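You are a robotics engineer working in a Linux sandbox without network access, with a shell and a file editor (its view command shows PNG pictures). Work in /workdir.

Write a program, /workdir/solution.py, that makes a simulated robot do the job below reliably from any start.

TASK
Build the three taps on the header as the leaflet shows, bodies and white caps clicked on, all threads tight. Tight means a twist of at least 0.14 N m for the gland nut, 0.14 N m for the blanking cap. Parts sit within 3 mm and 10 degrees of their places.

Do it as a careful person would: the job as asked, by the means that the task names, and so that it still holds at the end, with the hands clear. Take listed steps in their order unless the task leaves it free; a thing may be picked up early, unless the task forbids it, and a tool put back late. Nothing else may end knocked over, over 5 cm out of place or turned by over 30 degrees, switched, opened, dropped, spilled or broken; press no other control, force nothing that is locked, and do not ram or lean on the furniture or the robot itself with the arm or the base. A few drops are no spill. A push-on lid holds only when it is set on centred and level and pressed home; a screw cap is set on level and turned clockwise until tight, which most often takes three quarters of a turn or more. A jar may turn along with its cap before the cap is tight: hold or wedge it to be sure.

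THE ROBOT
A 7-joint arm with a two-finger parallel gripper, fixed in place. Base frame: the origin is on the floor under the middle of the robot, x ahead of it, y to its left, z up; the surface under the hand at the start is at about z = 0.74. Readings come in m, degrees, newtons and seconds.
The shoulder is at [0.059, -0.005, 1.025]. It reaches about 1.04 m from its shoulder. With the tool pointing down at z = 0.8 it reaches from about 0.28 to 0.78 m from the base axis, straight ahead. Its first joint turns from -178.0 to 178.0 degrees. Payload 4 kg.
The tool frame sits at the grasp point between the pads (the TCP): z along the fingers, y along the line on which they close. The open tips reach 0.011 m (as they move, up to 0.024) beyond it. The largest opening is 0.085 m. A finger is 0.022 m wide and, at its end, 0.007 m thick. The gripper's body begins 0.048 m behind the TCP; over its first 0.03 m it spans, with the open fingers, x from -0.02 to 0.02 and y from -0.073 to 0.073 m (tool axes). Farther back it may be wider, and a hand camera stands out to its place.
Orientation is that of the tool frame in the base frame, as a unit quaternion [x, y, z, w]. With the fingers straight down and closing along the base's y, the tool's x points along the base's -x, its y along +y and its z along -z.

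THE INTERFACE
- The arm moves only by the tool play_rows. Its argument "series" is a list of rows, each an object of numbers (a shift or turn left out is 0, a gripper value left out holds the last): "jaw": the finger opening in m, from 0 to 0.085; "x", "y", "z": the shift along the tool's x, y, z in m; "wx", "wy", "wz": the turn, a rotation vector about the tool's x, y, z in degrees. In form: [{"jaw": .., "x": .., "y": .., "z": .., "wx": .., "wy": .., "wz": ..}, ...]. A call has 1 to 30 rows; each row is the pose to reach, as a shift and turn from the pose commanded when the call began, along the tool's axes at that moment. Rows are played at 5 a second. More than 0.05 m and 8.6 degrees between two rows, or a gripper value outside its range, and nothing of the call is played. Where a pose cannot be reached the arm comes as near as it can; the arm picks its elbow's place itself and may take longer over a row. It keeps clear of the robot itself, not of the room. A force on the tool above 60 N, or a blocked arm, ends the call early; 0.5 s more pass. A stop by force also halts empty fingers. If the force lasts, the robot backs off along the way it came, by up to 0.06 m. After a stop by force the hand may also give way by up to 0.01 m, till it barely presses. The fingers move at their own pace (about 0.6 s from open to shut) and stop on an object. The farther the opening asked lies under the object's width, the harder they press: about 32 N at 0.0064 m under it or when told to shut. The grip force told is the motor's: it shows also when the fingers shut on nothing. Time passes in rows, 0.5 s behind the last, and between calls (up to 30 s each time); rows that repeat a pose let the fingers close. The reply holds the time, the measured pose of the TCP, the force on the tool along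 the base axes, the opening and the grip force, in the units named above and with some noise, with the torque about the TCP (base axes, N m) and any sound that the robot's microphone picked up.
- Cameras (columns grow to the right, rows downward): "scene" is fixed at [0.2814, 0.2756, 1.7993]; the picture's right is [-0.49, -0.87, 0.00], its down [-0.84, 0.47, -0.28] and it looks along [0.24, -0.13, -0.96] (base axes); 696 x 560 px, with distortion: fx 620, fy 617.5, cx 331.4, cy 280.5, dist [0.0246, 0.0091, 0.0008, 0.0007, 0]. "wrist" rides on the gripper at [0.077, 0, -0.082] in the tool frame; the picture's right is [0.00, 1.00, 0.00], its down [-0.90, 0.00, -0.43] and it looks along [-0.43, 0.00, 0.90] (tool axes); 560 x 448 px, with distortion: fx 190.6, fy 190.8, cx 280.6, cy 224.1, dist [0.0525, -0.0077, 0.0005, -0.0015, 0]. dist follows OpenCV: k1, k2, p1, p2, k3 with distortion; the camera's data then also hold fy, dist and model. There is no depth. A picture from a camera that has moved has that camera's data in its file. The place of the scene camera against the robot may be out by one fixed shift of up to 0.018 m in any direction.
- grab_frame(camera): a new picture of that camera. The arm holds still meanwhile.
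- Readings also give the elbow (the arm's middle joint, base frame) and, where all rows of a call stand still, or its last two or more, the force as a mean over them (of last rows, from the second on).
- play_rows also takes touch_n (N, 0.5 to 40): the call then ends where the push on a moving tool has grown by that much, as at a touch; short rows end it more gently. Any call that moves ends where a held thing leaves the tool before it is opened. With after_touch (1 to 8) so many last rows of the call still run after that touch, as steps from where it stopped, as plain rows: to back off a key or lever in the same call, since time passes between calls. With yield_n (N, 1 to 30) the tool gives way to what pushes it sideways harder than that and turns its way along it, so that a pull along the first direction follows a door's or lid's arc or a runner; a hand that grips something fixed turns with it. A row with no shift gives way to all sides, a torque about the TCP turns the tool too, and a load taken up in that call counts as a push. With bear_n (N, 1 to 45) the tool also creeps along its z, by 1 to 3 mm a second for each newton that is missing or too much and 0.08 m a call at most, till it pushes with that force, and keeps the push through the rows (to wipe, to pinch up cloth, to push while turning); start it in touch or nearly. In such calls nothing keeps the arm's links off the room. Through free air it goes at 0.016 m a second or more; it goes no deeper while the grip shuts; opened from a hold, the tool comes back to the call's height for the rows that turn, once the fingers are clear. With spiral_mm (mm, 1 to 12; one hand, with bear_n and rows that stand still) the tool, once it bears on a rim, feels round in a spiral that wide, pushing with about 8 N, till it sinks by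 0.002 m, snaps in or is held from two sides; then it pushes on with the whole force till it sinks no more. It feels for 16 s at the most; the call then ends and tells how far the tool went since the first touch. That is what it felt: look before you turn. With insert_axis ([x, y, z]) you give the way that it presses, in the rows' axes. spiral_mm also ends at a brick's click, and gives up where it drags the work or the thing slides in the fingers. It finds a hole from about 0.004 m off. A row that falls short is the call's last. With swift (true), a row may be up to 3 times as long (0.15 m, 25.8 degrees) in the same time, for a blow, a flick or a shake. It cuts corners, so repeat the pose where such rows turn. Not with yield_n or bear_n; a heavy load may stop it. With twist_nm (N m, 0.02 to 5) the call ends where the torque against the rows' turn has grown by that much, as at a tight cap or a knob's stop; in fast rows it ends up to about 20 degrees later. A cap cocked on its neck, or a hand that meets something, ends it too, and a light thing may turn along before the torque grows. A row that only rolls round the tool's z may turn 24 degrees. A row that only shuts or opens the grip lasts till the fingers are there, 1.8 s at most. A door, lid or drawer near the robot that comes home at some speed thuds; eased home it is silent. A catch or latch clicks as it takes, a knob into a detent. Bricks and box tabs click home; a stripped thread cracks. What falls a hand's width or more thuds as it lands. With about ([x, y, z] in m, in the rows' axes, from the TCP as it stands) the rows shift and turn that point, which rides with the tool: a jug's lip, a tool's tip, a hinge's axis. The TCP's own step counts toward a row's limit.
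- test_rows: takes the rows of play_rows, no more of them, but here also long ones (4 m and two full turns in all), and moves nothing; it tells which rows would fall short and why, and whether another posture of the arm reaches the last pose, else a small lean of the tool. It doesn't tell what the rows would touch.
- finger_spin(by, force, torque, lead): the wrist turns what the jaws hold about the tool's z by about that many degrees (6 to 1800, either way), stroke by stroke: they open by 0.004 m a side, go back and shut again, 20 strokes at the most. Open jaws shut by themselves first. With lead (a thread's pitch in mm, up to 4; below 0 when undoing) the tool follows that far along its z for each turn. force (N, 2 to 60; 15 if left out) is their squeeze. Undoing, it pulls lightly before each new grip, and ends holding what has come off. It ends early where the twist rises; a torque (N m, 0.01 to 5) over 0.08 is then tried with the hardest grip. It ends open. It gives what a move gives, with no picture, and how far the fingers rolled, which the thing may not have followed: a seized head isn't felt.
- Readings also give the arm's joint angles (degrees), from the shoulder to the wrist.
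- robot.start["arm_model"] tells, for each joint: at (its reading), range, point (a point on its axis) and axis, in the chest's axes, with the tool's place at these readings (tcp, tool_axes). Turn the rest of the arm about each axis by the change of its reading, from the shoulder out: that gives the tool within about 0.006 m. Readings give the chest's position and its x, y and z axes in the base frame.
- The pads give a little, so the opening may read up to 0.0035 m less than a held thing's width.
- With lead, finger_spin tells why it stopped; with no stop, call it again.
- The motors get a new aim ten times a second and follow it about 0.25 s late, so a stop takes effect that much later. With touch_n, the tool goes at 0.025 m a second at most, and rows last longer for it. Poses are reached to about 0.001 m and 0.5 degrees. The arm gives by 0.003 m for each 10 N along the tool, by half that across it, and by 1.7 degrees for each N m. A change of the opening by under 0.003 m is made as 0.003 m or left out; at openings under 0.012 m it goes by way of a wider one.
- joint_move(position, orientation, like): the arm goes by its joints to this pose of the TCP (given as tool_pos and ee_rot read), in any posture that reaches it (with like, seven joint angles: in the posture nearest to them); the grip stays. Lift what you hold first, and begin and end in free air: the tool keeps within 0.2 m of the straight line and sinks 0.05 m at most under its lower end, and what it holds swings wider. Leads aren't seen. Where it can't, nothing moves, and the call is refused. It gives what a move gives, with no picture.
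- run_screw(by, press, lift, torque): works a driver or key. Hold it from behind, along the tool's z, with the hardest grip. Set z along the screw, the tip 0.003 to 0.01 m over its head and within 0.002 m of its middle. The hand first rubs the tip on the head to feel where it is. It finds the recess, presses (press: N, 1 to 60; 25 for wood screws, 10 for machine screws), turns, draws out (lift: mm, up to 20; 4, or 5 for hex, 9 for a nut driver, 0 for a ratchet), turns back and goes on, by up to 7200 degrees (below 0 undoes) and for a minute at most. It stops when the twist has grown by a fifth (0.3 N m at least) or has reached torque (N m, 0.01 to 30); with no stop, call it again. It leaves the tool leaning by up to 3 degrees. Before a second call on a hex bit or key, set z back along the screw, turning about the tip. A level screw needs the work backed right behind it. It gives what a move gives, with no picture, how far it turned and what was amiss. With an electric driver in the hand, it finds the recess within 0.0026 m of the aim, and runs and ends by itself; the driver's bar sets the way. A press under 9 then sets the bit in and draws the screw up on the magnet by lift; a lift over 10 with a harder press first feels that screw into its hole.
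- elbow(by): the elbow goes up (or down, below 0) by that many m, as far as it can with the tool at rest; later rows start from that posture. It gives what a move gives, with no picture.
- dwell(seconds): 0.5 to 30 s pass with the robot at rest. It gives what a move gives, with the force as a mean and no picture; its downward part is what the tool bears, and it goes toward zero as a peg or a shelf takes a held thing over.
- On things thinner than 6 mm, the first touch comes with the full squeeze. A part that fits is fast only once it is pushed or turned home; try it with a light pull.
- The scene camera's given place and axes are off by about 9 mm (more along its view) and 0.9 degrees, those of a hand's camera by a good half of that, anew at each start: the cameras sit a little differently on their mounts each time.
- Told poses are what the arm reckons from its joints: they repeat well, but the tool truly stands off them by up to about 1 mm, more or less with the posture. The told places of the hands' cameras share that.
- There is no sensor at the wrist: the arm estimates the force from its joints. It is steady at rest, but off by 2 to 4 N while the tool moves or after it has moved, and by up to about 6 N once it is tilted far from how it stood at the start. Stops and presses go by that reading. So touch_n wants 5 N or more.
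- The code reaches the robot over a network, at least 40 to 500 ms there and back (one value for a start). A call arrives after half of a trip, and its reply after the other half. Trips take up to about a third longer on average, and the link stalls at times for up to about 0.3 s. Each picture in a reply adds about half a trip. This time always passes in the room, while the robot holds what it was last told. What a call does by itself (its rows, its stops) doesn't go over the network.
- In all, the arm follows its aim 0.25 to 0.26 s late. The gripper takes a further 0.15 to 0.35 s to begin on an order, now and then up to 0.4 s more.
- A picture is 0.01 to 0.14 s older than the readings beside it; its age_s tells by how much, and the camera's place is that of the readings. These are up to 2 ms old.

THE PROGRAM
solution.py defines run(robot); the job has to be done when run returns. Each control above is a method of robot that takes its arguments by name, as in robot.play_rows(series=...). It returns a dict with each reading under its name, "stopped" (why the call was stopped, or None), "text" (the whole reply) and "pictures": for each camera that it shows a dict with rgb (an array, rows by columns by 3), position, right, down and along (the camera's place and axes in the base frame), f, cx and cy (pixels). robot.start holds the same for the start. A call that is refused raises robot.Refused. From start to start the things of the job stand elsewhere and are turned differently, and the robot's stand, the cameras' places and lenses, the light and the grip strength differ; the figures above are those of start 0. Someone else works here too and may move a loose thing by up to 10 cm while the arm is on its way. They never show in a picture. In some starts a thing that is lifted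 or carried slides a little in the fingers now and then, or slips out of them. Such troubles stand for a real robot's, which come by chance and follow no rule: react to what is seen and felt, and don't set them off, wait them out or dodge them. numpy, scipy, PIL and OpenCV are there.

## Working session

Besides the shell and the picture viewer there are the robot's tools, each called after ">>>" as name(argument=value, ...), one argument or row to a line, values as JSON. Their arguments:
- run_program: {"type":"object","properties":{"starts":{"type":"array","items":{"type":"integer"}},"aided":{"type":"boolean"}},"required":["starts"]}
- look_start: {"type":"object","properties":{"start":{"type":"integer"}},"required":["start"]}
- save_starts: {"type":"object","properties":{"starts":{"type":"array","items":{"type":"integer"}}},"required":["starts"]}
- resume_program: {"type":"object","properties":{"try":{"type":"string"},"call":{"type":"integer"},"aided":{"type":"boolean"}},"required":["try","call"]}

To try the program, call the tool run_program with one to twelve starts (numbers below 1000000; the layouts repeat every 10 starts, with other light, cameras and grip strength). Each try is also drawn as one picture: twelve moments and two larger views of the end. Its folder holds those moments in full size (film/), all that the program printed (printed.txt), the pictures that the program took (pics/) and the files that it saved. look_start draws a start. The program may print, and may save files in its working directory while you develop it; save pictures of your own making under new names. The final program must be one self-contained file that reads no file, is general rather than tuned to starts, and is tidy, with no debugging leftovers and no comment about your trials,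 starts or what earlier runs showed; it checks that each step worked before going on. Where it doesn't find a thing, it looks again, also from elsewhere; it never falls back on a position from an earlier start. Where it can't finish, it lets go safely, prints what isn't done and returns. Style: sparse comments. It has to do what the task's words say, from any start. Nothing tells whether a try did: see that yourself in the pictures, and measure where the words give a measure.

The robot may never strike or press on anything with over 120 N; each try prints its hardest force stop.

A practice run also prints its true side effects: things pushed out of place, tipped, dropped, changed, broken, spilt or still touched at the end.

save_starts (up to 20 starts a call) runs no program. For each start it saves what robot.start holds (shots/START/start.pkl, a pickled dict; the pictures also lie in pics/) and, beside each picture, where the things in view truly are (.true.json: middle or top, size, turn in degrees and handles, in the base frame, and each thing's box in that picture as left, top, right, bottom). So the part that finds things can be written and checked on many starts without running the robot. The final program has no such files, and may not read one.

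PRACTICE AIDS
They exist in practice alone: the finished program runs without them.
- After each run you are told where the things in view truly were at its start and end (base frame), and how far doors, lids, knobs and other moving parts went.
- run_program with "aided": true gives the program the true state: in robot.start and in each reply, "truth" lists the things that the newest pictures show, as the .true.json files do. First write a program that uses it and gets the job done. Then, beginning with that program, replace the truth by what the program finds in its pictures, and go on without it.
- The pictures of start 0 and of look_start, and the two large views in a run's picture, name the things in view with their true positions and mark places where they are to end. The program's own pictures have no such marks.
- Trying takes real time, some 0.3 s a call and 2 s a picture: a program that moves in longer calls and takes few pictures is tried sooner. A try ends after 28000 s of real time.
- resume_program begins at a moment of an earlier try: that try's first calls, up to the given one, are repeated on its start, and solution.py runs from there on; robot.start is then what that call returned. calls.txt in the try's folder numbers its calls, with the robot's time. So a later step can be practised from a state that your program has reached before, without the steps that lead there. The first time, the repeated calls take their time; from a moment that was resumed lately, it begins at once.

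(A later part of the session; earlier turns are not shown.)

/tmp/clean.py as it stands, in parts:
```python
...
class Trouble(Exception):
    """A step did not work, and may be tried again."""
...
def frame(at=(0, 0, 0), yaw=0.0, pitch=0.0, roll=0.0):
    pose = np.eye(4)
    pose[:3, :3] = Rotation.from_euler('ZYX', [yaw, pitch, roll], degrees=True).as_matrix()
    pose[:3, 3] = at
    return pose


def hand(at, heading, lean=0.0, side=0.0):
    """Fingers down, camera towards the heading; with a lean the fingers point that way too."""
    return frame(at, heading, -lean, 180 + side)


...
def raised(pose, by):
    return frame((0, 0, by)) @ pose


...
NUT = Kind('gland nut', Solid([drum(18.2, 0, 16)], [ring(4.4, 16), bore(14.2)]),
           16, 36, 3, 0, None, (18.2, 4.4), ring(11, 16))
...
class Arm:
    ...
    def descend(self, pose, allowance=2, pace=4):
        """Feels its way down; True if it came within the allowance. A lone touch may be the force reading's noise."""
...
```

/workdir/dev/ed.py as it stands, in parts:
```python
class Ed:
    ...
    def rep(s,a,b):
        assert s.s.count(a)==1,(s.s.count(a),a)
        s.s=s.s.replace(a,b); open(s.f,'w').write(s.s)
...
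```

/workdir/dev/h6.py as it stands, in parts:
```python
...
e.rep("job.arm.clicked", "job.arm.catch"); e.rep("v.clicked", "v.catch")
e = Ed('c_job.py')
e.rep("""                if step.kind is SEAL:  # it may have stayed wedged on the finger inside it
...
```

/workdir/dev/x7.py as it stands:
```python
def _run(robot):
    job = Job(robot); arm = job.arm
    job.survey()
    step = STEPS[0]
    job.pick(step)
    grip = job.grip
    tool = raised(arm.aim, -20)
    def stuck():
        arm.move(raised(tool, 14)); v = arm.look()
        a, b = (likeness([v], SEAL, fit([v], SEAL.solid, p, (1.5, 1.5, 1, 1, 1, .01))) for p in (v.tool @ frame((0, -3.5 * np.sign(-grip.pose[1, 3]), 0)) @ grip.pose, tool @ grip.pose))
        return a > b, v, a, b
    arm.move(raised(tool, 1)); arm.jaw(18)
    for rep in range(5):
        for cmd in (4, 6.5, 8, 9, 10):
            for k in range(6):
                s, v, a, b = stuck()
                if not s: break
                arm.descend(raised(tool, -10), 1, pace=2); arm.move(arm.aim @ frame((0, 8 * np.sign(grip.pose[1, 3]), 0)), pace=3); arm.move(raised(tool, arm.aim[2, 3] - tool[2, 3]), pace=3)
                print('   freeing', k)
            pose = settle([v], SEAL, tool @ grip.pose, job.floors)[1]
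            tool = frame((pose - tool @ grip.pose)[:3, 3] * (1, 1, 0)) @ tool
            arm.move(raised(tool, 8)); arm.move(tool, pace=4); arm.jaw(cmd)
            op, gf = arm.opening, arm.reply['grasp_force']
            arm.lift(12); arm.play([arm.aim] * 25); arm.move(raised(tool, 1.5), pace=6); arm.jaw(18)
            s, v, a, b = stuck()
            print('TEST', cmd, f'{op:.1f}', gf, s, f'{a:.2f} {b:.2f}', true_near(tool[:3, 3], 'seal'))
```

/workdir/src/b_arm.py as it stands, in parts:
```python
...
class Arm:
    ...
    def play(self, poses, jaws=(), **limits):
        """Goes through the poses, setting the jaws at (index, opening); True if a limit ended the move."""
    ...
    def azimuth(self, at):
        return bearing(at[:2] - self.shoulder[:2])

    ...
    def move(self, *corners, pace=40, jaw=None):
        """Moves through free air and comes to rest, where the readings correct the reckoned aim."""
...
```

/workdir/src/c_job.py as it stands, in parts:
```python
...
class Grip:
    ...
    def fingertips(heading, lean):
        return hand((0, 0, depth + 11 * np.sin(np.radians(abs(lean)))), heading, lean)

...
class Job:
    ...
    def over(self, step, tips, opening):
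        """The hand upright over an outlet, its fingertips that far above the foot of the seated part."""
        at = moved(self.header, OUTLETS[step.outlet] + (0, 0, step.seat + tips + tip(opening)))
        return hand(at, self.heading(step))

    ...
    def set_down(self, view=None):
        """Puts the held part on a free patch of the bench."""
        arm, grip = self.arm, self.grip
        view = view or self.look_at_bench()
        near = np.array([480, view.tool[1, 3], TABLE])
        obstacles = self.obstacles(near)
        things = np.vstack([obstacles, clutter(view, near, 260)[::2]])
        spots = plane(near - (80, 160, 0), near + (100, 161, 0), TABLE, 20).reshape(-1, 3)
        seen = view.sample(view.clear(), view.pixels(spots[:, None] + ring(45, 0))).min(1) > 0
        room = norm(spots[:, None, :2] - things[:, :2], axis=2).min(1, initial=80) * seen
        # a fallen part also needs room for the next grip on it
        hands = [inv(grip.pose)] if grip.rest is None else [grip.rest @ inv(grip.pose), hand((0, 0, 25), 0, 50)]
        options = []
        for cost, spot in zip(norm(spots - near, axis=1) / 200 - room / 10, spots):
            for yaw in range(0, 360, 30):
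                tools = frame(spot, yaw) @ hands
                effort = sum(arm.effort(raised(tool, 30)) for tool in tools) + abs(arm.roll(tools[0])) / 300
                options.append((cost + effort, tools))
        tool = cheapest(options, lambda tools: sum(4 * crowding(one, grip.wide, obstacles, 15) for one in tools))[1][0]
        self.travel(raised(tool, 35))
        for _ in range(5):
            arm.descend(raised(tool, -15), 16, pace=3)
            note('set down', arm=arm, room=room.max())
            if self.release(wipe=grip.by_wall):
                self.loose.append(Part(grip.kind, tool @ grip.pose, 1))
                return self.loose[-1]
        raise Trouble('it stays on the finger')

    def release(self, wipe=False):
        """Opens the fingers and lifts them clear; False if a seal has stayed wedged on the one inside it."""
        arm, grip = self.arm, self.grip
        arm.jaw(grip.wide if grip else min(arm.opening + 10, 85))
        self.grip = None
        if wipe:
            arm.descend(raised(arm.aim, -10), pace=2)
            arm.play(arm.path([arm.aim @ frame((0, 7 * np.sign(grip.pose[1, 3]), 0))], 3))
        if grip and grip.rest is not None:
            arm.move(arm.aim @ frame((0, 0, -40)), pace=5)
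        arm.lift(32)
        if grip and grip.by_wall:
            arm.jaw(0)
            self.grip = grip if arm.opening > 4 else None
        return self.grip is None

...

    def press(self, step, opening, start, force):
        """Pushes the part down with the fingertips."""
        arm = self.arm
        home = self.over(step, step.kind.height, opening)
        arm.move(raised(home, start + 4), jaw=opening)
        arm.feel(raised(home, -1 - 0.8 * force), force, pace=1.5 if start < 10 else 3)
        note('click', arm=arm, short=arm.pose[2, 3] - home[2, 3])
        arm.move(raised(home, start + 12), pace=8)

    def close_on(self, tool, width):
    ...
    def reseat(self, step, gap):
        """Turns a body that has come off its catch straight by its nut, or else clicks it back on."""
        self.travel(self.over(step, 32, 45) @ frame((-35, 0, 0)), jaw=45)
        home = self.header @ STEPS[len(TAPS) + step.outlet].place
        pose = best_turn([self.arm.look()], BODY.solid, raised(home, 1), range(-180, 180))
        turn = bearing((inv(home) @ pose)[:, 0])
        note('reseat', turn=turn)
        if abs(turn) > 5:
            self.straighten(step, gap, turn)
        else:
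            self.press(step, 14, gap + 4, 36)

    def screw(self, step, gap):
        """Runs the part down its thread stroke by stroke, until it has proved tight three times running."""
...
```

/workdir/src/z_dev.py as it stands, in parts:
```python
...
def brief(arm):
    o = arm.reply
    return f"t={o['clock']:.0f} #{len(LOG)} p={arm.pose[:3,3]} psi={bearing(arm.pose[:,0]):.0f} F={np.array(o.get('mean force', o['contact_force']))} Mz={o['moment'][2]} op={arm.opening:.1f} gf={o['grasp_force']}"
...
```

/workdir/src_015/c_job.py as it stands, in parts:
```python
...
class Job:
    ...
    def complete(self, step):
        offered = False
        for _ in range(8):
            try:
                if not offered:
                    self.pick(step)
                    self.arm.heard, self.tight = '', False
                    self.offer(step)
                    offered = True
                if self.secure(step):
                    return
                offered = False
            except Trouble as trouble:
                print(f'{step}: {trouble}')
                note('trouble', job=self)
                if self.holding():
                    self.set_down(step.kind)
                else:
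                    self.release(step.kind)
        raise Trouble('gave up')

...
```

```bash
cd /workdir/dev; cat > h7.py <<'EOF'
from ed import Ed
e = Ed('c_job.py')
e.rep('''    def press(self, step, opening, start, force):
        """Pushes the part down with the fingertips."""
        arm = self.arm
        home = self.over(step, step.kind.height, opening)
''', '''    def press(self, step, opening, start, force, below=0):
        """Pushes down with the fingertips, on the part's top or on what is that far below it."""
        arm = self.arm
        home = self.over(step, step.kind.height - below, opening)
''')
e.rep("pace=1.5 if start < 10 else 3)", "pace=1.5 if force > 7 else 3)")
e.rep('''        else:
            self.press(step, 14, gap + 4, 36)
''', '''        else:  # past the nut, on the root of the spout
            self.press(step, NUT.width + 3, gap + 22, 40, below=19.5)
''')
e.rep("frame((0, 7 * np.sign(grip.pose[1, 3]), 0))", "frame((0, 8 * np.sign(grip.pose[1, 3]), 0))")
e.rep('''        for _ in range(5):
            arm.descend(raised(tool, -15), 16, pace=3)''', '''        for _ in range(8):
            arm.descend(raised(tool, -15), 16, pace=3)''')
EOF
cat ed.py; python h7.py; cd ..; grep -n 'below' src/c_job.py; src/final /tmp/clean.py; src/build
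```

```text
class Ed:
    def __init__(s,f): s.f='/workdir/src/'+f; s.s=open(s.f).read()
    def rep(s,a,b):
        assert s.s.count(a)==1,(s.s.count(a),a)
        s.s=s.s.replace(a,b); open(s.f,'w').write(s.s)
    def between(s,a,z,b):
        assert s.s.count(a)==1,(s.s.count(a),a)
        i=s.s.index(a); j=s.s.index(z,i) if z else len(s.s)
        s.s=s.s[:i]+b+s.s[j:]; open(s.f,'w').write(s.s)
591:    def press(self, step, opening, start, force, below=0):
592:        """Pushes down with the fingertips, on the part's top or on what is that far below it."""
594:        home = self.over(step, step.kind.height - below, opening)
645:            self.press(step, NUT.width + 3, gap + 22, 40, below=19.5)
unused run
1551 lines
```

```bash
cd /workdir; cat > dev/x11.py <<'EOF'
_screw = Job.screw; POPPED = []
def screw(job, step, gap):
    arm = job.arm
    _screw(job, step, gap)
    if step.kind is NUT and not POPPED and int(arm.reply['clock']) % 2 + (step.outlet == 2):
        POPPED.append(1); turn = (0, 60, -130)[int(arm.reply['clock'] * 7) % 3]
        for k in range(3):
            tool = job.over(step, 4, 36); tool = hand(tool[:3, 3], arm.azimuth(tool[:3, 3]) + turn / 2)
            job.close_on(tool, 36)
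            with suppress(Trouble): arm.play([raised(arm.aim, z) for z in range(1, 11)])
            print('pulled', turn, brief(arm), arm.catch)
            if arm.catch == 'pop':
                with suppress(Trouble): arm.move(raised(tool, 2), raised(tool, 2) @ frame(yaw=turn))
                job.tight = False
                raise Trouble('the body has come off its catch')
            job.release()
Job.screw = screw
EOF
src/build ../dev/x11.py
```

```text
(no output)
```

>>> run_program(
  starts=[207,208,209,210,211,212,213,214,215,216,217,218],
  aided=true,
)

```text
start 207: the program ran to its end; ended at 1027 s after 511 calls; force stops 0; side effects: none; picture: runs/044_start207/film.png
truly, at the start (base frame, m): tap header middle [0.628, 0.024, 0.775], turned -3.0 degrees; outlet seal middle [0.517, 0.375, 0.748], turned -88.0 degrees; tap spindle middle [0.52, -0.18, 0.772], turned -90.0 degrees; red wing handle middle [0.684, -0.33, 0.751], turned -90.0 degrees; outlet seal middle [0.52, 0.295, 0.748], turned -88.0 degrees; tap spindle middle [0.52, -0.26, 0.772], turned -90.0 degrees; blue wing handle middle [0.739, -0.262, 0.751], turned 110.0 degrees; outlet seal middle [0.523, 0.215, 0.748], turned -88.0 degrees; tap spindle middle [0.52, -0.34, 0.772], turned -90.0 degrees; orange wing handle middle [0.715, -0.194, 0.751], turned 14.0 degrees; tap body middle [0.607, 0.443, 0.769], turned -100.0 degrees; gland nut middle [0.635, -0.341, 0.752], turned 71.0 degrees; handle cap middle [0.794, -0.336, 0.751], turned -26.0 degrees; tap body middle [0.72, 0.37, 0.769], turned 94.0 degrees; gland nut middle [0.58, -0.26, 0.752], turned -90.0 degrees; handle cap middle [0.606, -0.207, 0.751], turned -2.0 degrees
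truly, at the end (base frame, m): tap header middle [0.628, 0.024, 0.775], turned -3.0 degrees; outlet seal middle [0.521, 0.045, 0.79], turned -54.0 degrees; tap spindle middle [0.673, 0.037, 0.844], turned -94.0 degrees; red wing handle middle [0.684, -0.33, 0.751], turned -90.0 degrees; outlet seal middle [0.597, 0.041, 0.79], turned -134.0 degrees; tap spindle middle [0.521, 0.045, 0.843], turned -93.0 degrees; blue wing handle middle [0.739, -0.262, 0.751], turned 110.0 degrees; outlet seal middle [0.673, 0.038, 0.79], turned -175.0 degrees; tap spindle middle [0.597, 0.041, 0.843], turned -93.0 degrees; orange wing handle middle [0.715, -0.194, 0.751], turned 14.0 degrees; tap body middle [0.596, 0.02, 0.819], turned -4.0 degrees; gland nut middle [0.597, 0.041, 0.841], turned 113.0 degrees; handle cap middle [0.794, -0.336, 0.751], turned -26.0 degrees; tap body middle [0.52, 0.024, 0.819], turned -3.0 degrees; gland nut middle [0.521, 0.045, 0.841], turned -61.0 degrees; handle cap middle [0.606, -0.207, 0.751], turned -2.0 degrees

start 208: the program ran to its end; ended at 1808 s after 771 calls; force stops 0; side effects: none; picture: runs/044_start208/film.png
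truly, at the start (base frame, m): tap header middle [0.575, 0.12, 0.775], turned -90.0 degrees; outlet seal middle [0.515, 0.488, 0.748], turned -87.0 degrees; tap spindle middle [0.52, -0.08, 0.772], turned -90.0 degrees; red wing handle middle [0.725, -0.134, 0.751], turned -82.0 degrees; outlet seal middle [0.518, 0.408, 0.748], turned -87.0 degrees; tap spindle middle [0.52, -0.16, 0.772], turned -90.0 degrees; blue wing handle middle [0.685, 0.051, 0.747], turned -74.0 degrees; outlet seal middle [0.522, 0.329, 0.748], turned -87.0 degrees; tap spindle middle [0.52, -0.24, 0.772], turned -90.0 degrees; orange wing handle middle [0.788, -0.102, 0.751], turned 73.0 degrees; tap body middle [0.601, 0.51, 0.77], turned 58.0 degrees; gland nut middle [0.605, -0.137, 0.752], turned 63.0 degrees; handle cap middle [0.728, 0.041, 0.747], turned -48.0 degrees; tap body middle [0.745, 0.498, 0.769], turned 62.0 degrees; gland nut middle [0.683, -0.211, 0.752], turned -179.0 degrees; handle cap middle [0.791, 0.047, 0.747], turned 25.0 degrees
truly, at the end (base frame, m): tap header middle [0.575, 0.12, 0.775], turned -90.0 degrees; outlet seal middle [0.59, 0.152, 0.79], turned -140.0 degrees; red wing handle middle [0.59, 0.228, 0.856], turned -90.0 degrees; outlet seal middle [0.59, 0.228, 0.79], turned -141.0 degrees; blue wing handle middle [0.59, 0.152, 0.856], turned -90.0 degrees; outlet seal middle [0.59, 0.076, 0.79], turned -115.0 degrees; orange wing handle middle [0.59, 0.076, 0.856], turned 89.0 degrees; tap body middle [0.569, 0.152, 0.819], turned -90.0 degrees; gland nut middle [0.59, 0.152, 0.841], turned 93.0 degrees; handle cap middle [0.59, 0.076, 0.871], turned -48.0 degrees; tap body middle [0.569, 0.228, 0.819], turned -90.0 degrees; gland nut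 middle [0.59, 0.076, 0.841], turned -148.0 degrees; handle cap middle [0.59, 0.152, 0.871], turned -66.0 degrees; tap body middle [0.569, 0.076, 0.819], turned -90.0 degrees; gland nut middle [0.59, 0.228, 0.841], turned -34.0 degrees; handle cap middle [0.59, 0.228, 0.871], turned 135.0 degrees

start 209: the program ran to its end; ended at 1375 s after 639 calls; force stops 0; side effects: none; picture: runs/044_start209/film.png
truly, at the start (base frame, m): tap header middle [0.575, -0.03, 0.775], turned -90.0 degrees; outlet seal middle [0.521, 0.34, 0.748], turned -92.0 degrees; tap spindle middle [0.52, -0.23, 0.772], turned -90.0 degrees; red wing handle middle [0.79, -0.272, 0.751], turned 140.0 degrees; outlet seal middle [0.519, 0.26, 0.748], turned -92.0 degrees; tap spindle middle [0.52, -0.31, 0.772], turned -90.0 degrees; blue wing handle middle [0.711, -0.32, 0.751], turned 176.0 degrees; outlet seal middle [0.516, 0.18, 0.748], turned -92.0 degrees; tap spindle middle [0.52, -0.39, 0.772], turned -90.0 degrees; orange wing handle middle [0.574, -0.311, 0.751], turned 37.0 degrees; tap body middle [0.654, 0.378, 0.769], turned 6.0 degrees; gland nut middle [0.698, -0.129, 0.748], turned 6.0 degrees; handle cap middle [0.751, -0.124, 0.747], turned -176.0 degrees; tap body middle [0.751, 0.217, 0.769], turned 130.0 degrees; gland nut middle [0.786, -0.363, 0.752], turned -166.0 degrees; handle cap middle [0.785, -0.12, 0.747], turned -176.0 degrees
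truly, at the end (base frame, m): tap header middle [0.575, -0.03, 0.775], turned -90.0 degrees; outlet seal middle [0.59, 0.003, 0.79], turned -168.0 degrees; tap spindle middle [0.59, -0.074, 0.843], turned -90.0 degrees; red wing handle middle [0.79, -0.272, 0.751], turned 140.0 degrees; outlet seal middle [0.59, 0.079, 0.791], turned -164.0 degrees; tap spindle middle [0.59, 0.078, 0.844], turned -94.0 degrees; blue wing handle middle [0.711, -0.32, 0.751], turned 176.0 degrees; outlet seal middle [0.59, -0.074, 0.79], turned -121.0 degrees; tap spindle middle [0.591, 0.002, 0.843], turned -90.0 degrees; orange wing handle middle [0.574, -0.311, 0.751], turned 37.0 degrees; tap body middle [0.57, 0.079, 0.82], turned -93.0 degrees; gland nut middle [0.698, -0.129, 0.748], turned 6.0 degrees; handle cap middle [0.751, -0.124, 0.747], turned -176.0 degrees; tap body middle [0.569, 0.003, 0.819], turned -91.0 degrees; gland nut middle [0.591, 0.078, 0.842], turned 104.0 degrees; handle cap middle [0.785, -0.12, 0.747], turned -176.0 degrees

start 210: the program ran to its end; ended at 1317 s after 606 calls; force stops 0; side effects: none; picture: runs/044_start210/film.png
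truly, at the start (base frame, m): tap header middle [0.529, 0.141, 0.775], turned -11.0 degrees; outlet seal middle [0.525, 0.482, 0.748], turned -90.0 degrees; tap spindle middle [0.52, -0.08, 0.772], turned -90.0 degrees; red wing handle middle [0.787, -0.116, 0.751], turned 153.0 degrees; outlet seal middle [0.525, 0.402, 0.748], turned -90.0 degrees; tap spindle middle [0.52, -0.16, 0.772], turned -90.0 degrees; blue wing handle middle [0.646, -0.201, 0.751], turned 22.0 degrees; outlet seal middle [0.525, 0.322, 0.748], turned -90.0 degrees; tap spindle middle [0.52, -0.24, 0.772], turned -90.0 degrees; orange wing handle middle [0.706, -0.082, 0.751], turned 165.0 degrees; tap body middle [0.746, 0.341, 0.769], turned 66.0 degrees; gland nut middle [0.796, 0.009, 0.748], turned -120.0 degrees; handle cap middle [0.65, -0.135, 0.751], turned -168.0 degrees; tap body middle [0.592, 0.551, 0.769], turned 89.0 degrees; gland nut middle [0.794, -0.186, 0.752], turned 148.0 degrees; handle cap middle [0.718, -0.036, 0.747], turned 170.0 degrees
truly, at the end (base frame, m): tap header middle [0.529, 0.142, 0.775], turned -11.0 degrees; outlet seal middle [0.426, 0.178, 0.79], turned -70.0 degrees; tap spindle middle [0.5, 0.163, 0.843], turned -11.0 degrees; red wing handle middle [0.787, -0.116, 0.751], turned 153.0 degrees; outlet seal middle [0.501, 0.163, 0.79], turned -109.0 degrees; tap spindle middle [0.575, 0.148, 0.844], turned -19.0 degrees; blue wing handle middle [0.646, -0.201, 0.751], turned 22.0 degrees; outlet seal middle [0.575, 0.148, 0.79], turned -160.0 degrees; tap spindle middle [0.426, 0.178, 0.843], turned -12.0 degrees; orange wing handle middle [0.706, -0.082, 0.751], turned 165.0 degrees; tap body middle [0.422, 0.157, 0.819], turned -11.0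 degrees; gland nut middle [0.426, 0.178, 0.841], turned -101.0 degrees; handle cap middle [0.65, -0.135, 0.751], turned -168.0 degrees; tap body middle [0.497, 0.142, 0.819], turned -11.0 degrees; gland nut middle [0.501, 0.163, 0.841], turned 136.0 degrees; handle cap middle [0.718, -0.036, 0.747], turned 170.0 degrees

start 211: the program ran to its end; ended at 1561 s after 776 calls; force stops 0; side effects: none; picture: runs/044_start211/film.png
truly, at the start (base frame, m): tap header middle [0.575, 0.17, 0.775], turned -90.0 degrees; outlet seal middle [0.525, 0.532, 0.748], turned -90.0 degrees; tap spindle middle [0.52, -0.03, 0.772], turned -90.0 degrees; red wing handle middle [0.702, 0.056, 0.747], turned 64.0 degrees; outlet seal middle [0.525, 0.452, 0.748], turned -90.0 degrees; tap spindle middle [0.52, -0.11, 0.772], turned -90.0 degrees; blue wing handle middle [0.757, -0.122, 0.751], turned 173.0 degrees; outlet seal middle [0.525, 0.372, 0.748], turned -90.0 degrees; tap spindle middle [0.52, -0.19, 0.772], turned -90.0 degrees; orange wing handle middle [0.639, -0.106, 0.751], turned 142.0 degrees; tap body middle [0.557, 0.603, 0.769], turned -129.0 degrees; gland nut middle [0.617, -0.2, 0.752], turned 177.0 degrees; handle cap middle [0.769, 0.015, 0.747], turned 23.0 degrees; tap body middle [0.722, 0.564, 0.769], turned -7.0 degrees; gland nut middle [0.694, -0.181, 0.752], turned -142.0 degrees; handle cap middle [0.77, -0.074, 0.751], turned 62.0 degrees
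truly, at the end (base frame, m): tap header middle [0.575, 0.17, 0.775], turned -90.0 degrees; outlet seal middle [0.59, 0.277, 0.79], turned -149.0 degrees; red wing handle middle [0.59, 0.278, 0.856], turned 90.0 degrees; outlet seal middle [0.59, 0.126, 0.79], turned -146.0 degrees; blue wing handle middle [0.59, 0.202, 0.856], turned 89.0 degrees; outlet seal middle [0.59, 0.202, 0.79], turned -116.0 degrees; orange wing handle middle [0.59, 0.126, 0.856], turned 90.0 degrees; tap body middle [0.569, 0.202, 0.819], turned -91.0 degrees; gland nut middle [0.59, 0.278, 0.841], turned -138.0 degrees; handle cap middle [0.59, 0.202, 0.871], turned 23.0 degrees; tap body middle [0.569, 0.278, 0.819], turned -91.0 degrees; gland nut middle [0.59, 0.202, 0.841], turned -112.0 degrees; handle cap middle [0.59, 0.278, 0.871], turned 63.0 degrees; tap body middle [0.569, 0.126, 0.819], turned -89.0 degrees; gland nut middle [0.59, 0.126, 0.841], turned 9.0 degrees; handle cap middle [0.589, 0.126, 0.871], turned -3.0 degrees

start 212: the program ran to its end; ended at 1515 s after 710 calls; force stops 0; side effects: none; picture: runs/044_start212/film.png
truly, at the start (base frame, m): tap header middle [0.575, -0.03, 0.775], turned -90.0 degrees; outlet seal middle [0.517, 0.33, 0.748], turned -89.0 degrees; tap spindle middle [0.52, -0.23, 0.772], turned -90.0 degrees; red wing handle middle [0.776, -0.136, 0.747], turned -153.0 degrees; outlet seal middle [0.519, 0.25, 0.748], turned -89.0 degrees; tap spindle middle [0.52, -0.31, 0.772], turned -90.0 degrees; blue wing handle middle [0.721, -0.271, 0.751], turned 19.0 degrees; outlet seal middle [0.521, 0.17, 0.748], turned -89.0 degrees; tap spindle middle [0.52, -0.39, 0.772], turned -90.0 degrees; orange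 wing handle middle [0.791, -0.223, 0.751], turned 12.0 degrees; tap body middle [0.685, 0.37, 0.769], turned 42.0 degrees; gland nut middle [0.699, -0.383, 0.752], turned 76.0 degrees; handle cap middle [0.785, -0.291, 0.751], turned -139.0 degrees; tap body middle [0.604, 0.261, 0.769], turned 21.0 degrees; gland nut middle [0.65, -0.317, 0.752], turned -173.0 degrees; handle cap middle [0.695, -0.141, 0.747], turned 158.0 degrees
truly, at the end (base frame, m): tap header middle [0.574, -0.03, 0.775], turned -90.0 degrees; outlet seal middle [0.588, 0.078, 0.79], turned -164.0 degrees; red wing handle middle [0.589, 0.078, 0.856], turned 91.0 degrees; blue wing handle middle [0.589, 0.002, 0.856], turned -90.0 degrees; outlet seal middle [0.589, -0.074, 0.79], turned -112.0 degrees; orange wing handle middle [0.589, -0.074, 0.856], turned -90.0 degrees; tap body middle [0.568, 0.077, 0.819], turned -89.0 degrees; gland nut middle [0.589, -0.074, 0.841], turned 46.0 degrees; handle cap middle [0.589, 0.078, 0.871], turned 162.0 degrees; tap body middle [0.568, 0.002, 0.819], turned -90.0 degrees; gland nut middle [0.589, 0.078, 0.841], turned -157.0 degrees; handle cap middle [0.589, 0.002, 0.871], turned 172.0 degrees; tap body middle [0.568, -0.074, 0.819], turned -90.0 degrees; gland nut middle [0.589, 0.002, 0.841], turned 115.0 degrees; handle cap middle [0.589, -0.074, 0.871], turned -172.0 degrees; blanking cap middle [0.59, -0.142, 0.805], turned 162.0 degrees

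start 213: the program ran to its end; ended at 1056 s after 532 calls; force stops 0; side effects: none; picture: runs/044_start213/film.png
truly, at the start (base frame, m): tap header middle [0.636, -0.09, 0.775], turned -20.0 degrees; outlet seal middle [0.524, 0.238, 0.748], turned -91.0 degrees; tap spindle middle [0.52, -0.33, 0.772], turned -90.0 degrees; red wing handle middle [0.69, -0.237, 0.747], turned 98.0 degrees; outlet seal middle [0.522, 0.158, 0.748], turned -91.0 degrees; tap spindle middle [0.52, -0.41, 0.772], turned -90.0 degrees; blue wing handle middle [0.74, -0.442, 0.751], turned 27.0 degrees; outlet seal middle [0.52, 0.078, 0.748], turned -91.0 degrees; tap spindle middle [0.52, -0.49, 0.772], turned -90.0 degrees; orange wing handle middle [0.636, -0.48, 0.751], turned 123.0 degrees; tap body middle [0.713, 0.268, 0.769], turned -148.0 degrees; gland nut middle [0.747, -0.317, 0.752], turned -95.0 degrees; handle cap middle [0.75, -0.253, 0.747], turned -102.0 degrees; tap body middle [0.625, 0.16, 0.769], turned -11.0 degrees; gland nut middle [0.58, -0.41, 0.752], turned -90.0 degrees; handle cap middle [0.58, -0.348, 0.751], turned -110.0 degrees
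truly, at the end (base frame, m): tap header middle [0.636, -0.09, 0.775], turned -20.0 degrees; outlet seal middle [0.611, -0.064, 0.79], turned -92.0 degrees; tap spindle middle [0.683, -0.091, 0.844], turned -21.0 degrees; red wing handle middle [0.69, -0.237, 0.747], turned 98.0 degrees; outlet seal middle [0.683, -0.09, 0.79], turned -85.0 degrees; tap spindle middle [0.54, -0.039, 0.843], turned -110.0 degrees; blue wing handle middle [0.74, -0.442, 0.751], turned 27.0 degrees; tap spindle middle [0.612, -0.065, 0.843], turned -20.0 degrees; orange wing handle middle [0.636, -0.48, 0.751], turned 123.0 degrees; tap body middle [0.533, -0.059, 0.819], turned -20.0 degrees; gland nut middle [0.683, -0.09, 0.842], turned -43.0 degrees; handle cap middle [0.75, -0.253, 0.747], turned -102.0 degrees; tap body middle [0.604, -0.085, 0.819], turned -20.0 degrees; gland nut middle [0.611, -0.065, 0.841], turned -78.0 degrees; handle cap middle [0.58, -0.348, 0.751], turned -110.0 degrees; tap body middle [0.675, -0.109, 0.82], turned -23.0 degrees

start 214: the program ran to its end; ended at 1750 s after 720 calls; force stops 0; side effects: none; picture: runs/044_start214/film.png
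truly, at the start (base frame, m): tap header middle [0.575, -0.03, 0.775], turned -90.0 degrees; outlet seal middle [0.525, 0.332, 0.748], turned -90.0 degrees; tap spindle middle [0.52, -0.23, 0.772], turned -90.0 degrees; red wing handle middle [0.679, -0.398, 0.751], turned -106.0 degrees; outlet seal middle [0.525, 0.252, 0.748], turned -90.0 degrees; tap spindle middle [0.52, -0.31, 0.772], turned -90.0 degrees; blue wing handle middle [0.58, -0.324, 0.751], turned -86.0 degrees; outlet seal middle [0.525, 0.172, 0.748], turned -90.0 degrees; tap spindle middle [0.52, -0.39, 0.772], turned -90.0 degrees; orange wing handle middle [0.609, -0.401, 0.751], turned 115.0 degrees; tap body middle [0.703, 0.342, 0.769], turned -59.0 degrees; gland nut middle [0.734, -0.147, 0.748], turned 83.0 degrees; handle cap middle [0.659, -0.244, 0.751], turned -78.0 degrees; tap body middle [0.601, 0.246, 0.769], turned -75.0 degrees; gland nut middle [0.727, -0.086, 0.748], turned 134.0 degrees; handle cap middle [0.754, -0.403, 0.751], turned -78.0 degrees
truly, at the end (base frame, m): tap header middle [0.575, -0.03, 0.775], turned -90.0 degrees; outlet seal middle [0.59, 0.078, 0.79], turned -146.0 degrees; red wing handle middle [0.59, 0.078, 0.856], turned -91.0 degrees; blue wing handle middle [0.59, 0.002, 0.856], turned -90.0 degrees; outlet seal middle [0.59, -0.074, 0.79], turned -109.0 degrees; orange wing handle middle [0.59, -0.074, 0.856], turned 89.0 degrees; tap body middle [0.569, 0.078, 0.819], turned -91.0 degrees; gland nut middle [0.59, 0.002, 0.841], turned 83.0 degrees; handle cap middle [0.59, 0.002, 0.871], turned -39.0 degrees; tap body middle [0.569, 0.002, 0.819], turned -90.0 degrees; gland nut middle [0.59, -0.074, 0.841], turned 134.0 degrees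; handle cap middle [0.59, 0.078, 0.871], turned -154.0 degrees; tap body middle [0.569, -0.073, 0.819], turned -91.0 degrees; gland nut middle [0.59, 0.078, 0.841], turned 173.0 degrees; handle cap middle [0.59, -0.074, 0.871], turned -10.0 degrees; blanking cap middle [0.59, -0.142, 0.805], turned -120.0 degrees

start 215: the program ran to its end; ended at 1021 s after 483 calls; force stops 0; side effects: none; picture: runs/044_start215/film.png
truly, at the start (base frame, m): tap header middle [0.573, -0.132, 0.775], turned -90.0 degrees; outlet seal middle [0.521, 0.251, 0.748], turned -91.0 degrees; tap spindle middle [0.52, -0.33, 0.772], turned -90.0 degrees; red wing handle middle [0.764, -0.484, 0.751], turned 162.0 degrees; outlet seal middle [0.52, 0.171, 0.748], turned -91.0 degrees; tap spindle middle [0.52, -0.41, 0.772], turned -90.0 degrees; blue wing handle middle [0.703, -0.251, 0.747], turned 153.0 degrees; outlet seal middle [0.519, 0.091, 0.748], turned -91.0 degrees; tap spindle middle [0.52, -0.49, 0.772], turned -90.0 degrees; orange wing handle middle [0.638, -0.404, 0.751], turned 82.0 degrees; tap body middle [0.722, 0.13, 0.769], turned 16.0 degrees; gland nut middle [0.767, -0.39, 0.752], turned -173.0 degrees; handle cap middle [0.704, -0.184, 0.747], turned -103.0 degrees; tap body middle [0.596, 0.158, 0.769], turned -127.0 degrees; gland nut middle [0.67, -0.334, 0.752], turned -1.0 degrees; handle cap middle [0.74, -0.435, 0.751], turned -123.0 degrees
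truly, at the end (base frame, m): tap header middle [0.574, -0.132, 0.775], turned -90.0 degrees; outlet seal middle [0.589, -0.1, 0.79], turned -145.0 degrees; tap spindle middle [0.589, -0.1, 0.843], turned -90.0 degrees; red wing handle middle [0.764, -0.484, 0.751], turned 162.0 degrees; outlet seal middle [0.589, -0.176, 0.79], turned -151.0 degrees; tap spindle middle [0.589, -0.024, 0.843], turned -90.0 degrees; blue wing handle middle [0.703, -0.251, 0.747], turned 153.0 degrees; outlet seal middle [0.588, -0.024, 0.79], turned -110.0 degrees; tap spindle middle [0.589, -0.176, 0.844], turned -88.0 degrees; orange wing handle middle [0.638, -0.404, 0.751], turned 82.0 degrees; tap body middle [0.568, -0.024, 0.819], turned -91.0 degrees; gland nut middle [0.589, -0.1, 0.841], turned 127.0 degrees; handle cap middle [0.704, -0.184, 0.747], turned -103.0 degrees; tap body middle [0.568, -0.177, 0.82], turned -89.0 degrees; gland nut middle [0.589, -0.024, 0.841], turned 13.0 degrees; handle cap middle [0.74, -0.435, 0.751], turned -123.0 degrees

start 216: the program ran to its end; ended at 796 s after 408 calls; force stops 0; side effects: none; picture: runs/044_start216/film.png
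truly, at the start (base frame, m): tap header middle [0.659, 0.003, 0.775], turned -5.0 degrees; outlet seal middle [0.495, 0.335, 0.748], turned -87.0 degrees; tap spindle middle [0.52, -0.23, 0.772], turned -90.0 degrees; red wing handle middle [0.751, -0.115, 0.747], turned 115.0 degrees; outlet seal middle [0.5, 0.256, 0.748], turned -87.0 degrees; tap spindle middle [0.52, -0.31, 0.772], turned -90.0 degrees; blue wing handle middle [0.734, -0.339, 0.751], turned 121.0 degrees; outlet seal middle [0.505, 0.176, 0.748], turned -87.0 degrees; tap spindle middle [0.52, -0.39, 0.772], turned -90.0 degrees; orange wing handle middle [0.64, -0.23, 0.751], turned -90.0 degrees; tap body middle [0.632, 0.365, 0.769], turned 75.0 degrees; gland nut middle [0.58, -0.23, 0.752], turned -90.0 degrees; handle cap middle [0.7, -0.143, 0.747], turned -148.0 degrees; tap body middle [0.605, 0.225, 0.77], turned 164.0 degrees; gland nut middle [0.636, -0.391, 0.752], turned -122.0 degrees; handle cap middle [0.586, -0.32, 0.751], turned 131.0 degrees
truly, at the end (base frame, m): tap header middle [0.659, 0.003, 0.775], turned -5.0 degrees; outlet seal middle [0.704, 0.015, 0.79], turned -133.0 degrees; tap spindle middle [0.704, 0.015, 0.843], turned -95.0 degrees; red wing handle middle [0.751, -0.115, 0.747], turned 115.0 degrees; outlet seal middle [0.552, 0.028, 0.79], turned -58.0 degrees; tap spindle middle [0.553, 0.027, 0.844], turned -94.0 degrees; blue wing handle middle [0.734, -0.339, 0.751], turned 121.0 degrees; outlet seal middle [0.629, 0.021, 0.79], turned 170.0 degrees; tap spindle middle [0.629, 0.021, 0.843], turned -5.0 degrees; orange wing handle middle [0.64, -0.23, 0.751], turned -90.0 degrees; tap body middle [0.627, 0.0, 0.819], turned -5.0 degrees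; gland nut middle [0.58, -0.23, 0.752], turned -90.0 degrees; handle cap middle [0.7, -0.143, 0.747], turned -148.0 degrees; tap body middle [0.702, -0.006, 0.819], turned -5.0 degrees; gland nut middle [0.636, -0.391, 0.752], turned -122.0 degrees; handle cap middle [0.586, -0.32, 0.751], turned 131.0 degrees

start 217: the program ran to its end; ended at 928 s after 467 calls; force stops 0; side effects: none; picture: runs/044_start217/film.png
truly, at the start (base frame, m): tap header middle [0.628, 0.024, 0.775], turned -3.0 degrees; outlet seal middle [0.517, 0.375, 0.748], turned -88.0 degrees; tap spindle middle [0.52, -0.18, 0.772], turned -90.0 degrees; red wing handle middle [0.684, -0.33, 0.751], turned -90.0 degrees; outlet seal middle [0.52, 0.295, 0.748], turned -88.0 degrees; tap spindle middle [0.52, -0.26, 0.772], turned -90.0 degrees; blue wing handle middle [0.739, -0.262, 0.751], turned 110.0 degrees; outlet seal middle [0.523, 0.215, 0.748], turned -88.0 degrees; tap spindle middle [0.52, -0.34, 0.772], turned -90.0 degrees; orange wing handle middle [0.715, -0.194, 0.751], turned 14.0 degrees; tap body middle [0.607, 0.443, 0.769], turned -100.0 degrees; gland nut middle [0.635, -0.341, 0.752], turned 71.0 degrees; handle cap middle [0.794, -0.336, 0.751], turned -26.0 degrees; tap body middle [0.72, 0.37, 0.769], turned 94.0 degrees; gland nut middle [0.58, -0.26, 0.752], turned -90.0 degrees; handle cap middle [0.606, -0.207, 0.751], turned -2.0 degrees
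truly, at the end (base frame, m): tap header middle [0.629, 0.024, 0.775], turned -3.0 degrees; outlet seal middle [0.522, 0.045, 0.79], turned -50.0 degrees; tap spindle middle [0.673, 0.037, 0.843], turned -93.0 degrees; red wing handle middle [0.684, -0.33, 0.751], turned -90.0 degrees; outlet seal middle [0.597, 0.041, 0.79], turned -125.0 degrees; tap spindle middle [0.522, 0.045, 0.843], turned -93.0 degrees; blue wing handle middle [0.739, -0.262, 0.751], turned 110.0 degrees; outlet seal middle [0.673, 0.037, 0.79], turned 176.0 degrees; tap spindle middle [0.598, 0.041, 0.844], turned -95.0 degrees; orange wing handle middle [0.715, -0.194, 0.751], turned 14.0 degrees; tap body middle [0.596, 0.02, 0.82], turned -5.0 degrees; gland nut middle [0.598, 0.041, 0.842], turned 112.0 degrees; handle cap middle [0.794, -0.336, 0.751], turned -26.0 degrees; tap body middle [0.52, 0.024, 0.819], turned -3.0 degrees; gland nut middle [0.522, 0.045, 0.841], turned -63.0 degrees; handle cap middle [0.606, -0.207, 0.751], turned -2.0 degrees

start 218: the program ran to its end; ended at 2262 s after 1102 calls; force stops 0; side effects: none; picture: runs/044_start218/film.png
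truly, at the start (base frame, m): tap header middle [0.575, 0.12, 0.775], turned -90.0 degrees; outlet seal middle [0.515, 0.488, 0.748], turned -88.0 degrees; tap spindle middle [0.52, -0.08, 0.772], turned -90.0 degrees; red wing handle middle [0.725, -0.134, 0.751], turned -82.0 degrees; outlet seal middle [0.518, 0.408, 0.748], turned -88.0 degrees; tap spindle middle [0.52, -0.16, 0.772], turned -90.0 degrees; blue wing handle middle [0.685, 0.051, 0.747], turned -74.0 degrees; outlet seal middle [0.522, 0.328, 0.748], turned -88.0 degrees; tap spindle middle [0.52, -0.24, 0.772], turned -90.0 degrees; orange wing handle middle [0.788, -0.102, 0.751], turned 73.0 degrees; tap body middle [0.601, 0.51, 0.77], turned 58.0 degrees; gland nut middle [0.605, -0.137, 0.752], turned 63.0 degrees; handle cap middle [0.728, 0.041, 0.747], turned -48.0 degrees; tap body middle [0.746, 0.498, 0.769], turned 62.0 degrees; gland nut middle [0.683, -0.211, 0.752], turned -179.0 degrees; handle cap middle [0.791, 0.046, 0.747], turned 25.0 degrees
truly, at the end (base frame, m): tap header middle [0.575, 0.12, 0.775], turned -90.0 degrees; outlet seal middle [0.59, 0.228, 0.79], turned -139.0 degrees; red wing handle middle [0.59, 0.228, 0.856], turned -90.0 degrees; outlet seal middle [0.59, 0.152, 0.79], turned -138.0 degrees; tap spindle middle [0.59, 0.076, 0.843], turned -90.0 degrees; blue wing handle middle [0.59, 0.152, 0.856], turned -90.0 degrees; outlet seal middle [0.59, 0.076, 0.79], turned -107.0 degrees; orange wing handle middle [0.59, 0.076, 0.856], turned 90.0 degrees; tap body middle [0.569, 0.153, 0.819], turned -93.0 degrees; gland nut middle [0.59, 0.076, 0.841], turned 103.0 degrees; handle cap middle [0.59, 0.152, 0.871], turned -108.0 degrees; tap body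 middle [0.569, 0.228, 0.819], turned -90.0 degrees; gland nut middle [0.59, 0.152, 0.841], turned -149.0 degrees; handle cap middle [0.421, 0.094, 0.748], turned 73.0 degrees; tap body middle [0.569, 0.076, 0.819], turned -90.0 degrees; gland nut middle [0.59, 0.228, 0.841], turned -34.0 degrees
```

```bash
cd /workdir; for s in 207 209 216 211; do grep -v '^$' runs/044_start$s/printed.txt | sed -n '/^pulled/,$p' | cut -c1-150 | head -22; echo; done
```

```text
pulled 60 t=825 #393 p=[672.4  37.  869.3] psi=33 F=[-2.6  2.4 -0.4] Mz=-0.26 op=35.7 gf=42.8 pop
gland nut on the RINSE outlet: the body has come off its catch
  trouble t=828 #394 p=[672.7  36.9 861.4] psi=-26 F=[-0.1 -0.2 -0.7] Mz=-0.3 op=35.7 gf=42.7 pop
  header #402 [597.1  41.3 809.9   0.   -0.   -3.3] d [ 0.1  0.1 -0.2] 0.48
  inspect #404 0.58 gap 2.0 turn -0.0 tilt 0 
  reseat turn=-64.00
  inspect #414 0.55 gap 1.3 turn 0.0 tilt 0 
  reseat turn=-1.00
gland nut on the RINSE outlet: the arm fell short of its aim
  trouble t=874 #419 p=[675.1  31.5 848. ] psi=-4 F=[-14.5  -3.4  40.3] Mz=-0.28 op=42.1 gf=15.1 pop
gland nut on the RINSE outlet: the arm fell short of its aim
  trouble t=878 #421 p=[673.4  35.9 851.1] psi=-3 F=[-0.8  1.1 -1.5] Mz=-0.41 op=52.0 gf=0.0 pop
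  header #429 [596.9  41.6 809.9   0.   -0.   -3.2] d [-0.3  0.2  0.1] 0.52
  inspect #431 0.56 gap 1.6 turn -0.0 tilt 0 
  reseat turn=-5.00
  inspect #441 0.57 gap 0.9 turn 0.0 tilt 0 
  reseat turn=-0.00
gland nut on the RINSE outlet: the arm fell short of its aim
  trouble t=916 #446 p=[675.1  31.6 848.3] psi=-4 F=[-15.4  -6.   39.9] Mz=-0.33 op=41.2 gf=13.5 pop
gland nut on the RINSE outlet: the arm fell short of its aim
  trouble t=920 #448 p=[673.1  36.3 851.1] psi=-3 F=[-0.8  0.6 -0.9] Mz=-0.33 op=50.8 gf=0.1 pop
  header #456 [597.1  41.5 809.9   0.   -0.   -3.3] d [ 0.2 -0.1 -0.1] 0.52

pulled 0 t=1198 #551 p=[590.4  78.8 870.6] psi=8 F=[-0.3  1.3 -0.5] Mz=0.21 op=36.4 gf=31.5 pop
gland nut on the HOT outlet: the body has come off its catch
  trouble t=1199 #552 p=[590.2  78.4 862.3] psi=8 F=[1.1 1.2 0.7] Mz=0.26 op=36.4 gf=31.2 pop
  header #560 [589.8   2.4 810.1   0.    0.  -90. ] d [ 0.1 -0.   0. ] 0.52
  inspect #562 0.53 gap 1.3 turn -0.0 tilt 0 TRUE[590.  78. 842.] y107.0 t0
  reseat turn=-3.00
gland nut on the HOT outlet: the arm fell short of its aim
  trouble t=1229 #567 p=[589.6  78.7 849.4] psi=-90 F=[-13.4   0.4  51.8] Mz=0.1 op=42.3 gf=14.4 pop
gland nut on the HOT outlet: the arm fell short of its aim
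  trouble t=1234 #569 p=[588.6  78.8 851.1] psi=-90 F=[-0.1  0.8 -0.8] Mz=0.05 op=52.0 gf=0.1 pop
  header #577 [589.8   2.5 810.1   0.    0.  -90. ] d [-0.1  0.  -0. ] 0.51
  inspect #579 0.52 gap 1.0 turn 0.0 tilt 0 TRUE[590.  78. 842.] y106.0 t0
  reseat turn=-3.00
gland nut on the HOT outlet: the arm fell short of its aim
  trouble t=1263 #584 p=[589.9  79.2 849.3] psi=-90 F=[-12.9  -0.7  51.9] Mz=0.23 op=42.8 gf=14.5 pop
gland nut on the HOT outlet: the arm fell short of its aim
  trouble t=1268 #586 p=[589.   79.2 851.7] psi=-90 F=[-0.6  1.3 -0.8] Mz=0.04 op=53.2 gf=0.1 pop
  header #594 [589.8   2.5 810.1   0.    0.  -89.9] d [0. 0. 0.] 0.50
  inspect #596 0.51 gap 1.1 turn -0.0 tilt 0 TRUE[590.  78. 842.] y105.0 t0
  reseat turn=-3.00
gland nut on the HOT outlet: the arm fell short of its aim
  trouble t=1296 #601 p=[590.2  79.2 849.7] psi=-90 F=[-13.4   0.   51.4] Mz=0.17 op=43.2 gf=14.0 pop

pulled 0 t=586 #290 p=[552.3  27.8 870.1] psi=3 F=[ 1.1  0.4 -1.2] Mz=0.05 op=35.6 gf=39.6 pop
gland nut on the HOT outlet: the body has come off its catch
  trouble t=588 #291 p=[552.6  27.4 861.3] psi=3 F=[ 0.   0.1 -0.2] Mz=0.18 op=35.6 gf=40.1 pop
  header #299 [627.9  20.9 809.8   0.   -0.   -4.9] d [ 0.  -0.1 -0.2] 0.51
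  inspect #301 0.63 gap 1.2 turn -0.0 tilt 0 
  reseat turn=2.00
gland nut on the HOT outlet: the arm fell short of its aim
  trouble t=619 #306 p=[553.9  21.5 847.7] psi=-5 F=[-12.7  -5.3  52.5] Mz=-0.02 op=42.4 gf=19.5 pop
gland nut on the HOT outlet: the arm fell short of its aim
  trouble t=624 #308 p=[552.7  25.7 851.1] psi=-5 F=[ 1.   0.2 -1.2] Mz=0.14 op=52.8 gf=0.0 pop
  header #316 [627.8  20.8 809.8   0.   -0.   -4.9] d [-0.1 -0.1  0. ] 0.51
  inspect #318 0.64 gap 0.9 turn -0.0 tilt 0 
  reseat turn=-0.00
gland nut on the HOT outlet: the arm fell short of its aim
  trouble t=650 #323 p=[553.8  21.7 847.6] psi=-5 F=[-12.2  -4.8  51.1] Mz=0.0 op=42.0 gf=20.3 pop
gland nut on the HOT outlet: the arm fell short of its aim
  trouble t=655 #325 p=[552.1  26.6 850.6] psi=-5 F=[0.9 0.7 0.4] Mz=-0.18 op=52.4 gf=0.2 pop
  header #333 [628.1  21.  809.8   0.    0.   -4.9] d [ 0.3  0.2 -0. ] 0.49
  inspect #335 0.67 gap 0.9 turn 0.0 tilt 0 
  reseat turn=-6.00
  inspect #345 0.68 gap 1.1 turn 0.0 tilt 0 
  reseat turn=-0.00

pulled -130 t=671 #348 p=[590.2 278.3 869.4] psi=-37 F=[-0.3  0.3  0.2] Mz=0.15 op=36.4 gf=33.1 pop
gland nut on the HOT outlet: the body has come off its catch
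  trouble t=676 #349 p=[589.5 278.1 861.1] psi=93 F=[-0.4  0.3  0.1] Mz=0.07 op=36.4 gf=33.1 pop
  header #357 [589.5 202.1 809.7   0.    0.  -90.1] d [-0.1  0.3  0. ] 0.52
  inspect #359 0.59 gap 2.5 turn 0.0 tilt 0 TRUE[590. 278. 842.] y-7.0 t0
  reseat turn=130.00
  inspect #369 0.61 gap 1.0 turn 0.0 tilt 0 TRUE[590. 278. 842.] y-137.0 t0
  reseat turn=0.00
    # 373 ['heard: snap']
gland nut on the HOT outlet: the arm fell short of its aim
  trouble t=731 #374 p=[591.9 278.2 850.7] psi=-90 F=[-9.4 -5.6 47.2] Mz=0.26 op=41.5 gf=11.1 snap
gland nut on the HOT outlet: the arm fell short of its aim
  trouble t=735 #376 p=[589.2 277.9 850.3] psi=-90 F=[-0.5 -0.1  1.3] Mz=0.03 op=52.0 gf=0.0 snap
  header #384 [589.5 201.8 809.7   0.    0.  -90.1] d [0.2 0.  0. ] 0.55
  inspect #386 0.61 gap 0.6 turn -0.0 tilt 0 TRUE[590. 278. 841.] y-137.0 t0
  stroke t=765 #391 p=[589.5 278.2 860.8] psi=144 F=[-1.1  1.   1.3] Mz=-0.27 op=36.4 gf=34.5  stiff=True
  twists twists=[0.17, -0.08, 0.29, 0.57]
  slack t=774 #397 p=[589.7 277.7 859.8] psi=132 F=[ 0.4 -1.2  2.3] Mz=0.02 op=45.6 gf=0.0 
  twists twists=[0.26, 0.26, -0.05, 0.59]
  slack t=784 #403 p=[589.3 277.9 860.3] psi=132 F=[-1.1 -0.4  2.1] Mz=0.08 op=45.6 gf=0.0 
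  twists twists=[0.08, 0.13, -0.06, 0.4, 0.77]
  slack t=794 #410 p=[589.7 277.6 859.5] psi=128 F=[ 0.1 -0.1  1. ] Mz=0.32 op=44.9 gf=0.1 
```

```bash
cd /workdir/dev; ./sm 044 150 | grep -v '^LAST\|calibrated\|^  trouble\|STOP stopped.*held\|^  step\|fell short\|off its catch\|reseat\|pulled' | uniq -c | cut -c1-190 | head -120
```

```text
      1 #### /workdir/runs/044_start207
      1     # 393 ['heard: pop']
      1 Stopped: the gland nut on the RINSE outlet could not be fitted
      1 Not done: gland nut on the RINSE outlet; red handle on the HOT outlet; blue handle on the COLD outlet; orange handle on the RINSE outlet; white cap on
      1 #### /workdir/runs/044_start208
      1     # 422 ['heard: pop']
      1 The three taps are built and the spare outlet is capped.
      1 #### /workdir/runs/044_start209
      1     # 153 ['heard: thud']
      1 body on the RINSE outlet: stopped in row 6: the held thing left the tool; the commanded pose is now the measured one
      3 body on the RINSE outlet: no body is to be seen
      1   set down t=790 #364 p=[420.6  21.  775.5] psi=-90 F=[-0.6  1.   1.2] Mz=0.17 op=34.3 gf=22.5  room=80.00
      1   set down t=852 #386 p=[ 419.8 -131.9  768.5] psi=-90 F=[ 1.6 -0.9  0.6] Mz=0.27 op=34.3 gf=23.0  room=80.00
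      1     # 551 ['heard: pop']
      1 Stopped: the gland nut on the HOT outlet could not be fitted
      1 Not done: gland nut on the HOT outlet; gland nut on the COLD outlet; gland nut on the RINSE outlet; red handle on the HOT outlet; blue handle on the C
      1 #### /workdir/runs/044_start210
      1     # 508 ['heard: pop']
      1 Stopped: the gland nut on the RINSE outlet could not be fitted
      1 Not done: gland nut on the RINSE outlet; red handle on the HOT outlet; blue handle on the COLD outlet; orange handle on the RINSE outlet; white cap on
      1 #### /workdir/runs/044_start211
      1 spindle on the COLD outlet: it has slid in the fingers
      1   set down t=388 #218 p=[419.6 281.9 808.3] psi=30 F=[-0.3 -0.3  1.9] Mz=0.06 op=5.6 gf=39.3  room=80.00
      1     # 348 ['heard: pop']
      1 The three taps are built and the spare outlet is capped.
      1 #### /workdir/runs/044_start212
      1     # 302 ['heard: pop']
      1 The three taps are built and the spare outlet is capped.
      1 #### /workdir/runs/044_start213
      1     # 424 ['heard: pop']
      1 Stopped: the gland nut on the RINSE outlet could not be fitted
      1 Not done: gland nut on the RINSE outlet; red handle on the HOT outlet; blue handle on the COLD outlet; orange handle on the RINSE outlet; white cap on
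      1 #### /workdir/runs/044_start214
      1     # 416 ['heard: pop']
      1 white cap on the HOT outlet: the white cap is no longer there
      1 The three taps are built and the spare outlet is capped.
      1 #### /workdir/runs/044_start215
      1     # 385 ['heard: pop']
      1 Stopped: the gland nut on the RINSE outlet could not be fitted
      1 Not done: gland nut on the RINSE outlet; red handle on the HOT outlet; blue handle on the COLD outlet; orange handle on the RINSE outlet; white cap on
      1 #### /workdir/runs/044_start216
      1     # 290 ['heard: pop']
      1 Stopped: the gland nut on the HOT outlet could not be fitted
      1 Not done: gland nut on the HOT outlet; gland nut on the COLD outlet; gland nut on the RINSE outlet; red handle on the HOT outlet; blue handle on the C
      1 #### /workdir/runs/044_start217
      1     # 359 ['heard: pop']
      1 Stopped: the gland nut on the COLD outlet could not be fitted
      1 Not done: gland nut on the COLD outlet; gland nut on the RINSE outlet; red handle on the HOT outlet; blue handle on the COLD outlet; orange handle on 
      1 #### /workdir/runs/044_start218
      1     # 311 ['heard: pop']
      1 white cap on the COLD outlet: the white cap is no longer there
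      6 white cap on the RINSE outlet: the white cap is no longer there
      1     # 940 ['heard: thud']
      1 white cap on the RINSE outlet: stopped in row 7: the held thing left the tool; the commanded pose is now the measured one
      1   set down t=2032 #981 p=[426.3 101.3 769.6] psi=20 F=[-0.5 -0.8 -0.5] Mz=-0.33 op=16.8 gf=21.9  room=80.00
      3 white cap on the RINSE outlet: the fingers missed the white cap
      1 Stopped: the white cap on the RINSE outlet could not be fitted
      1 Not done: white cap on the RINSE outlet; blanking cap on the spare outlet
```

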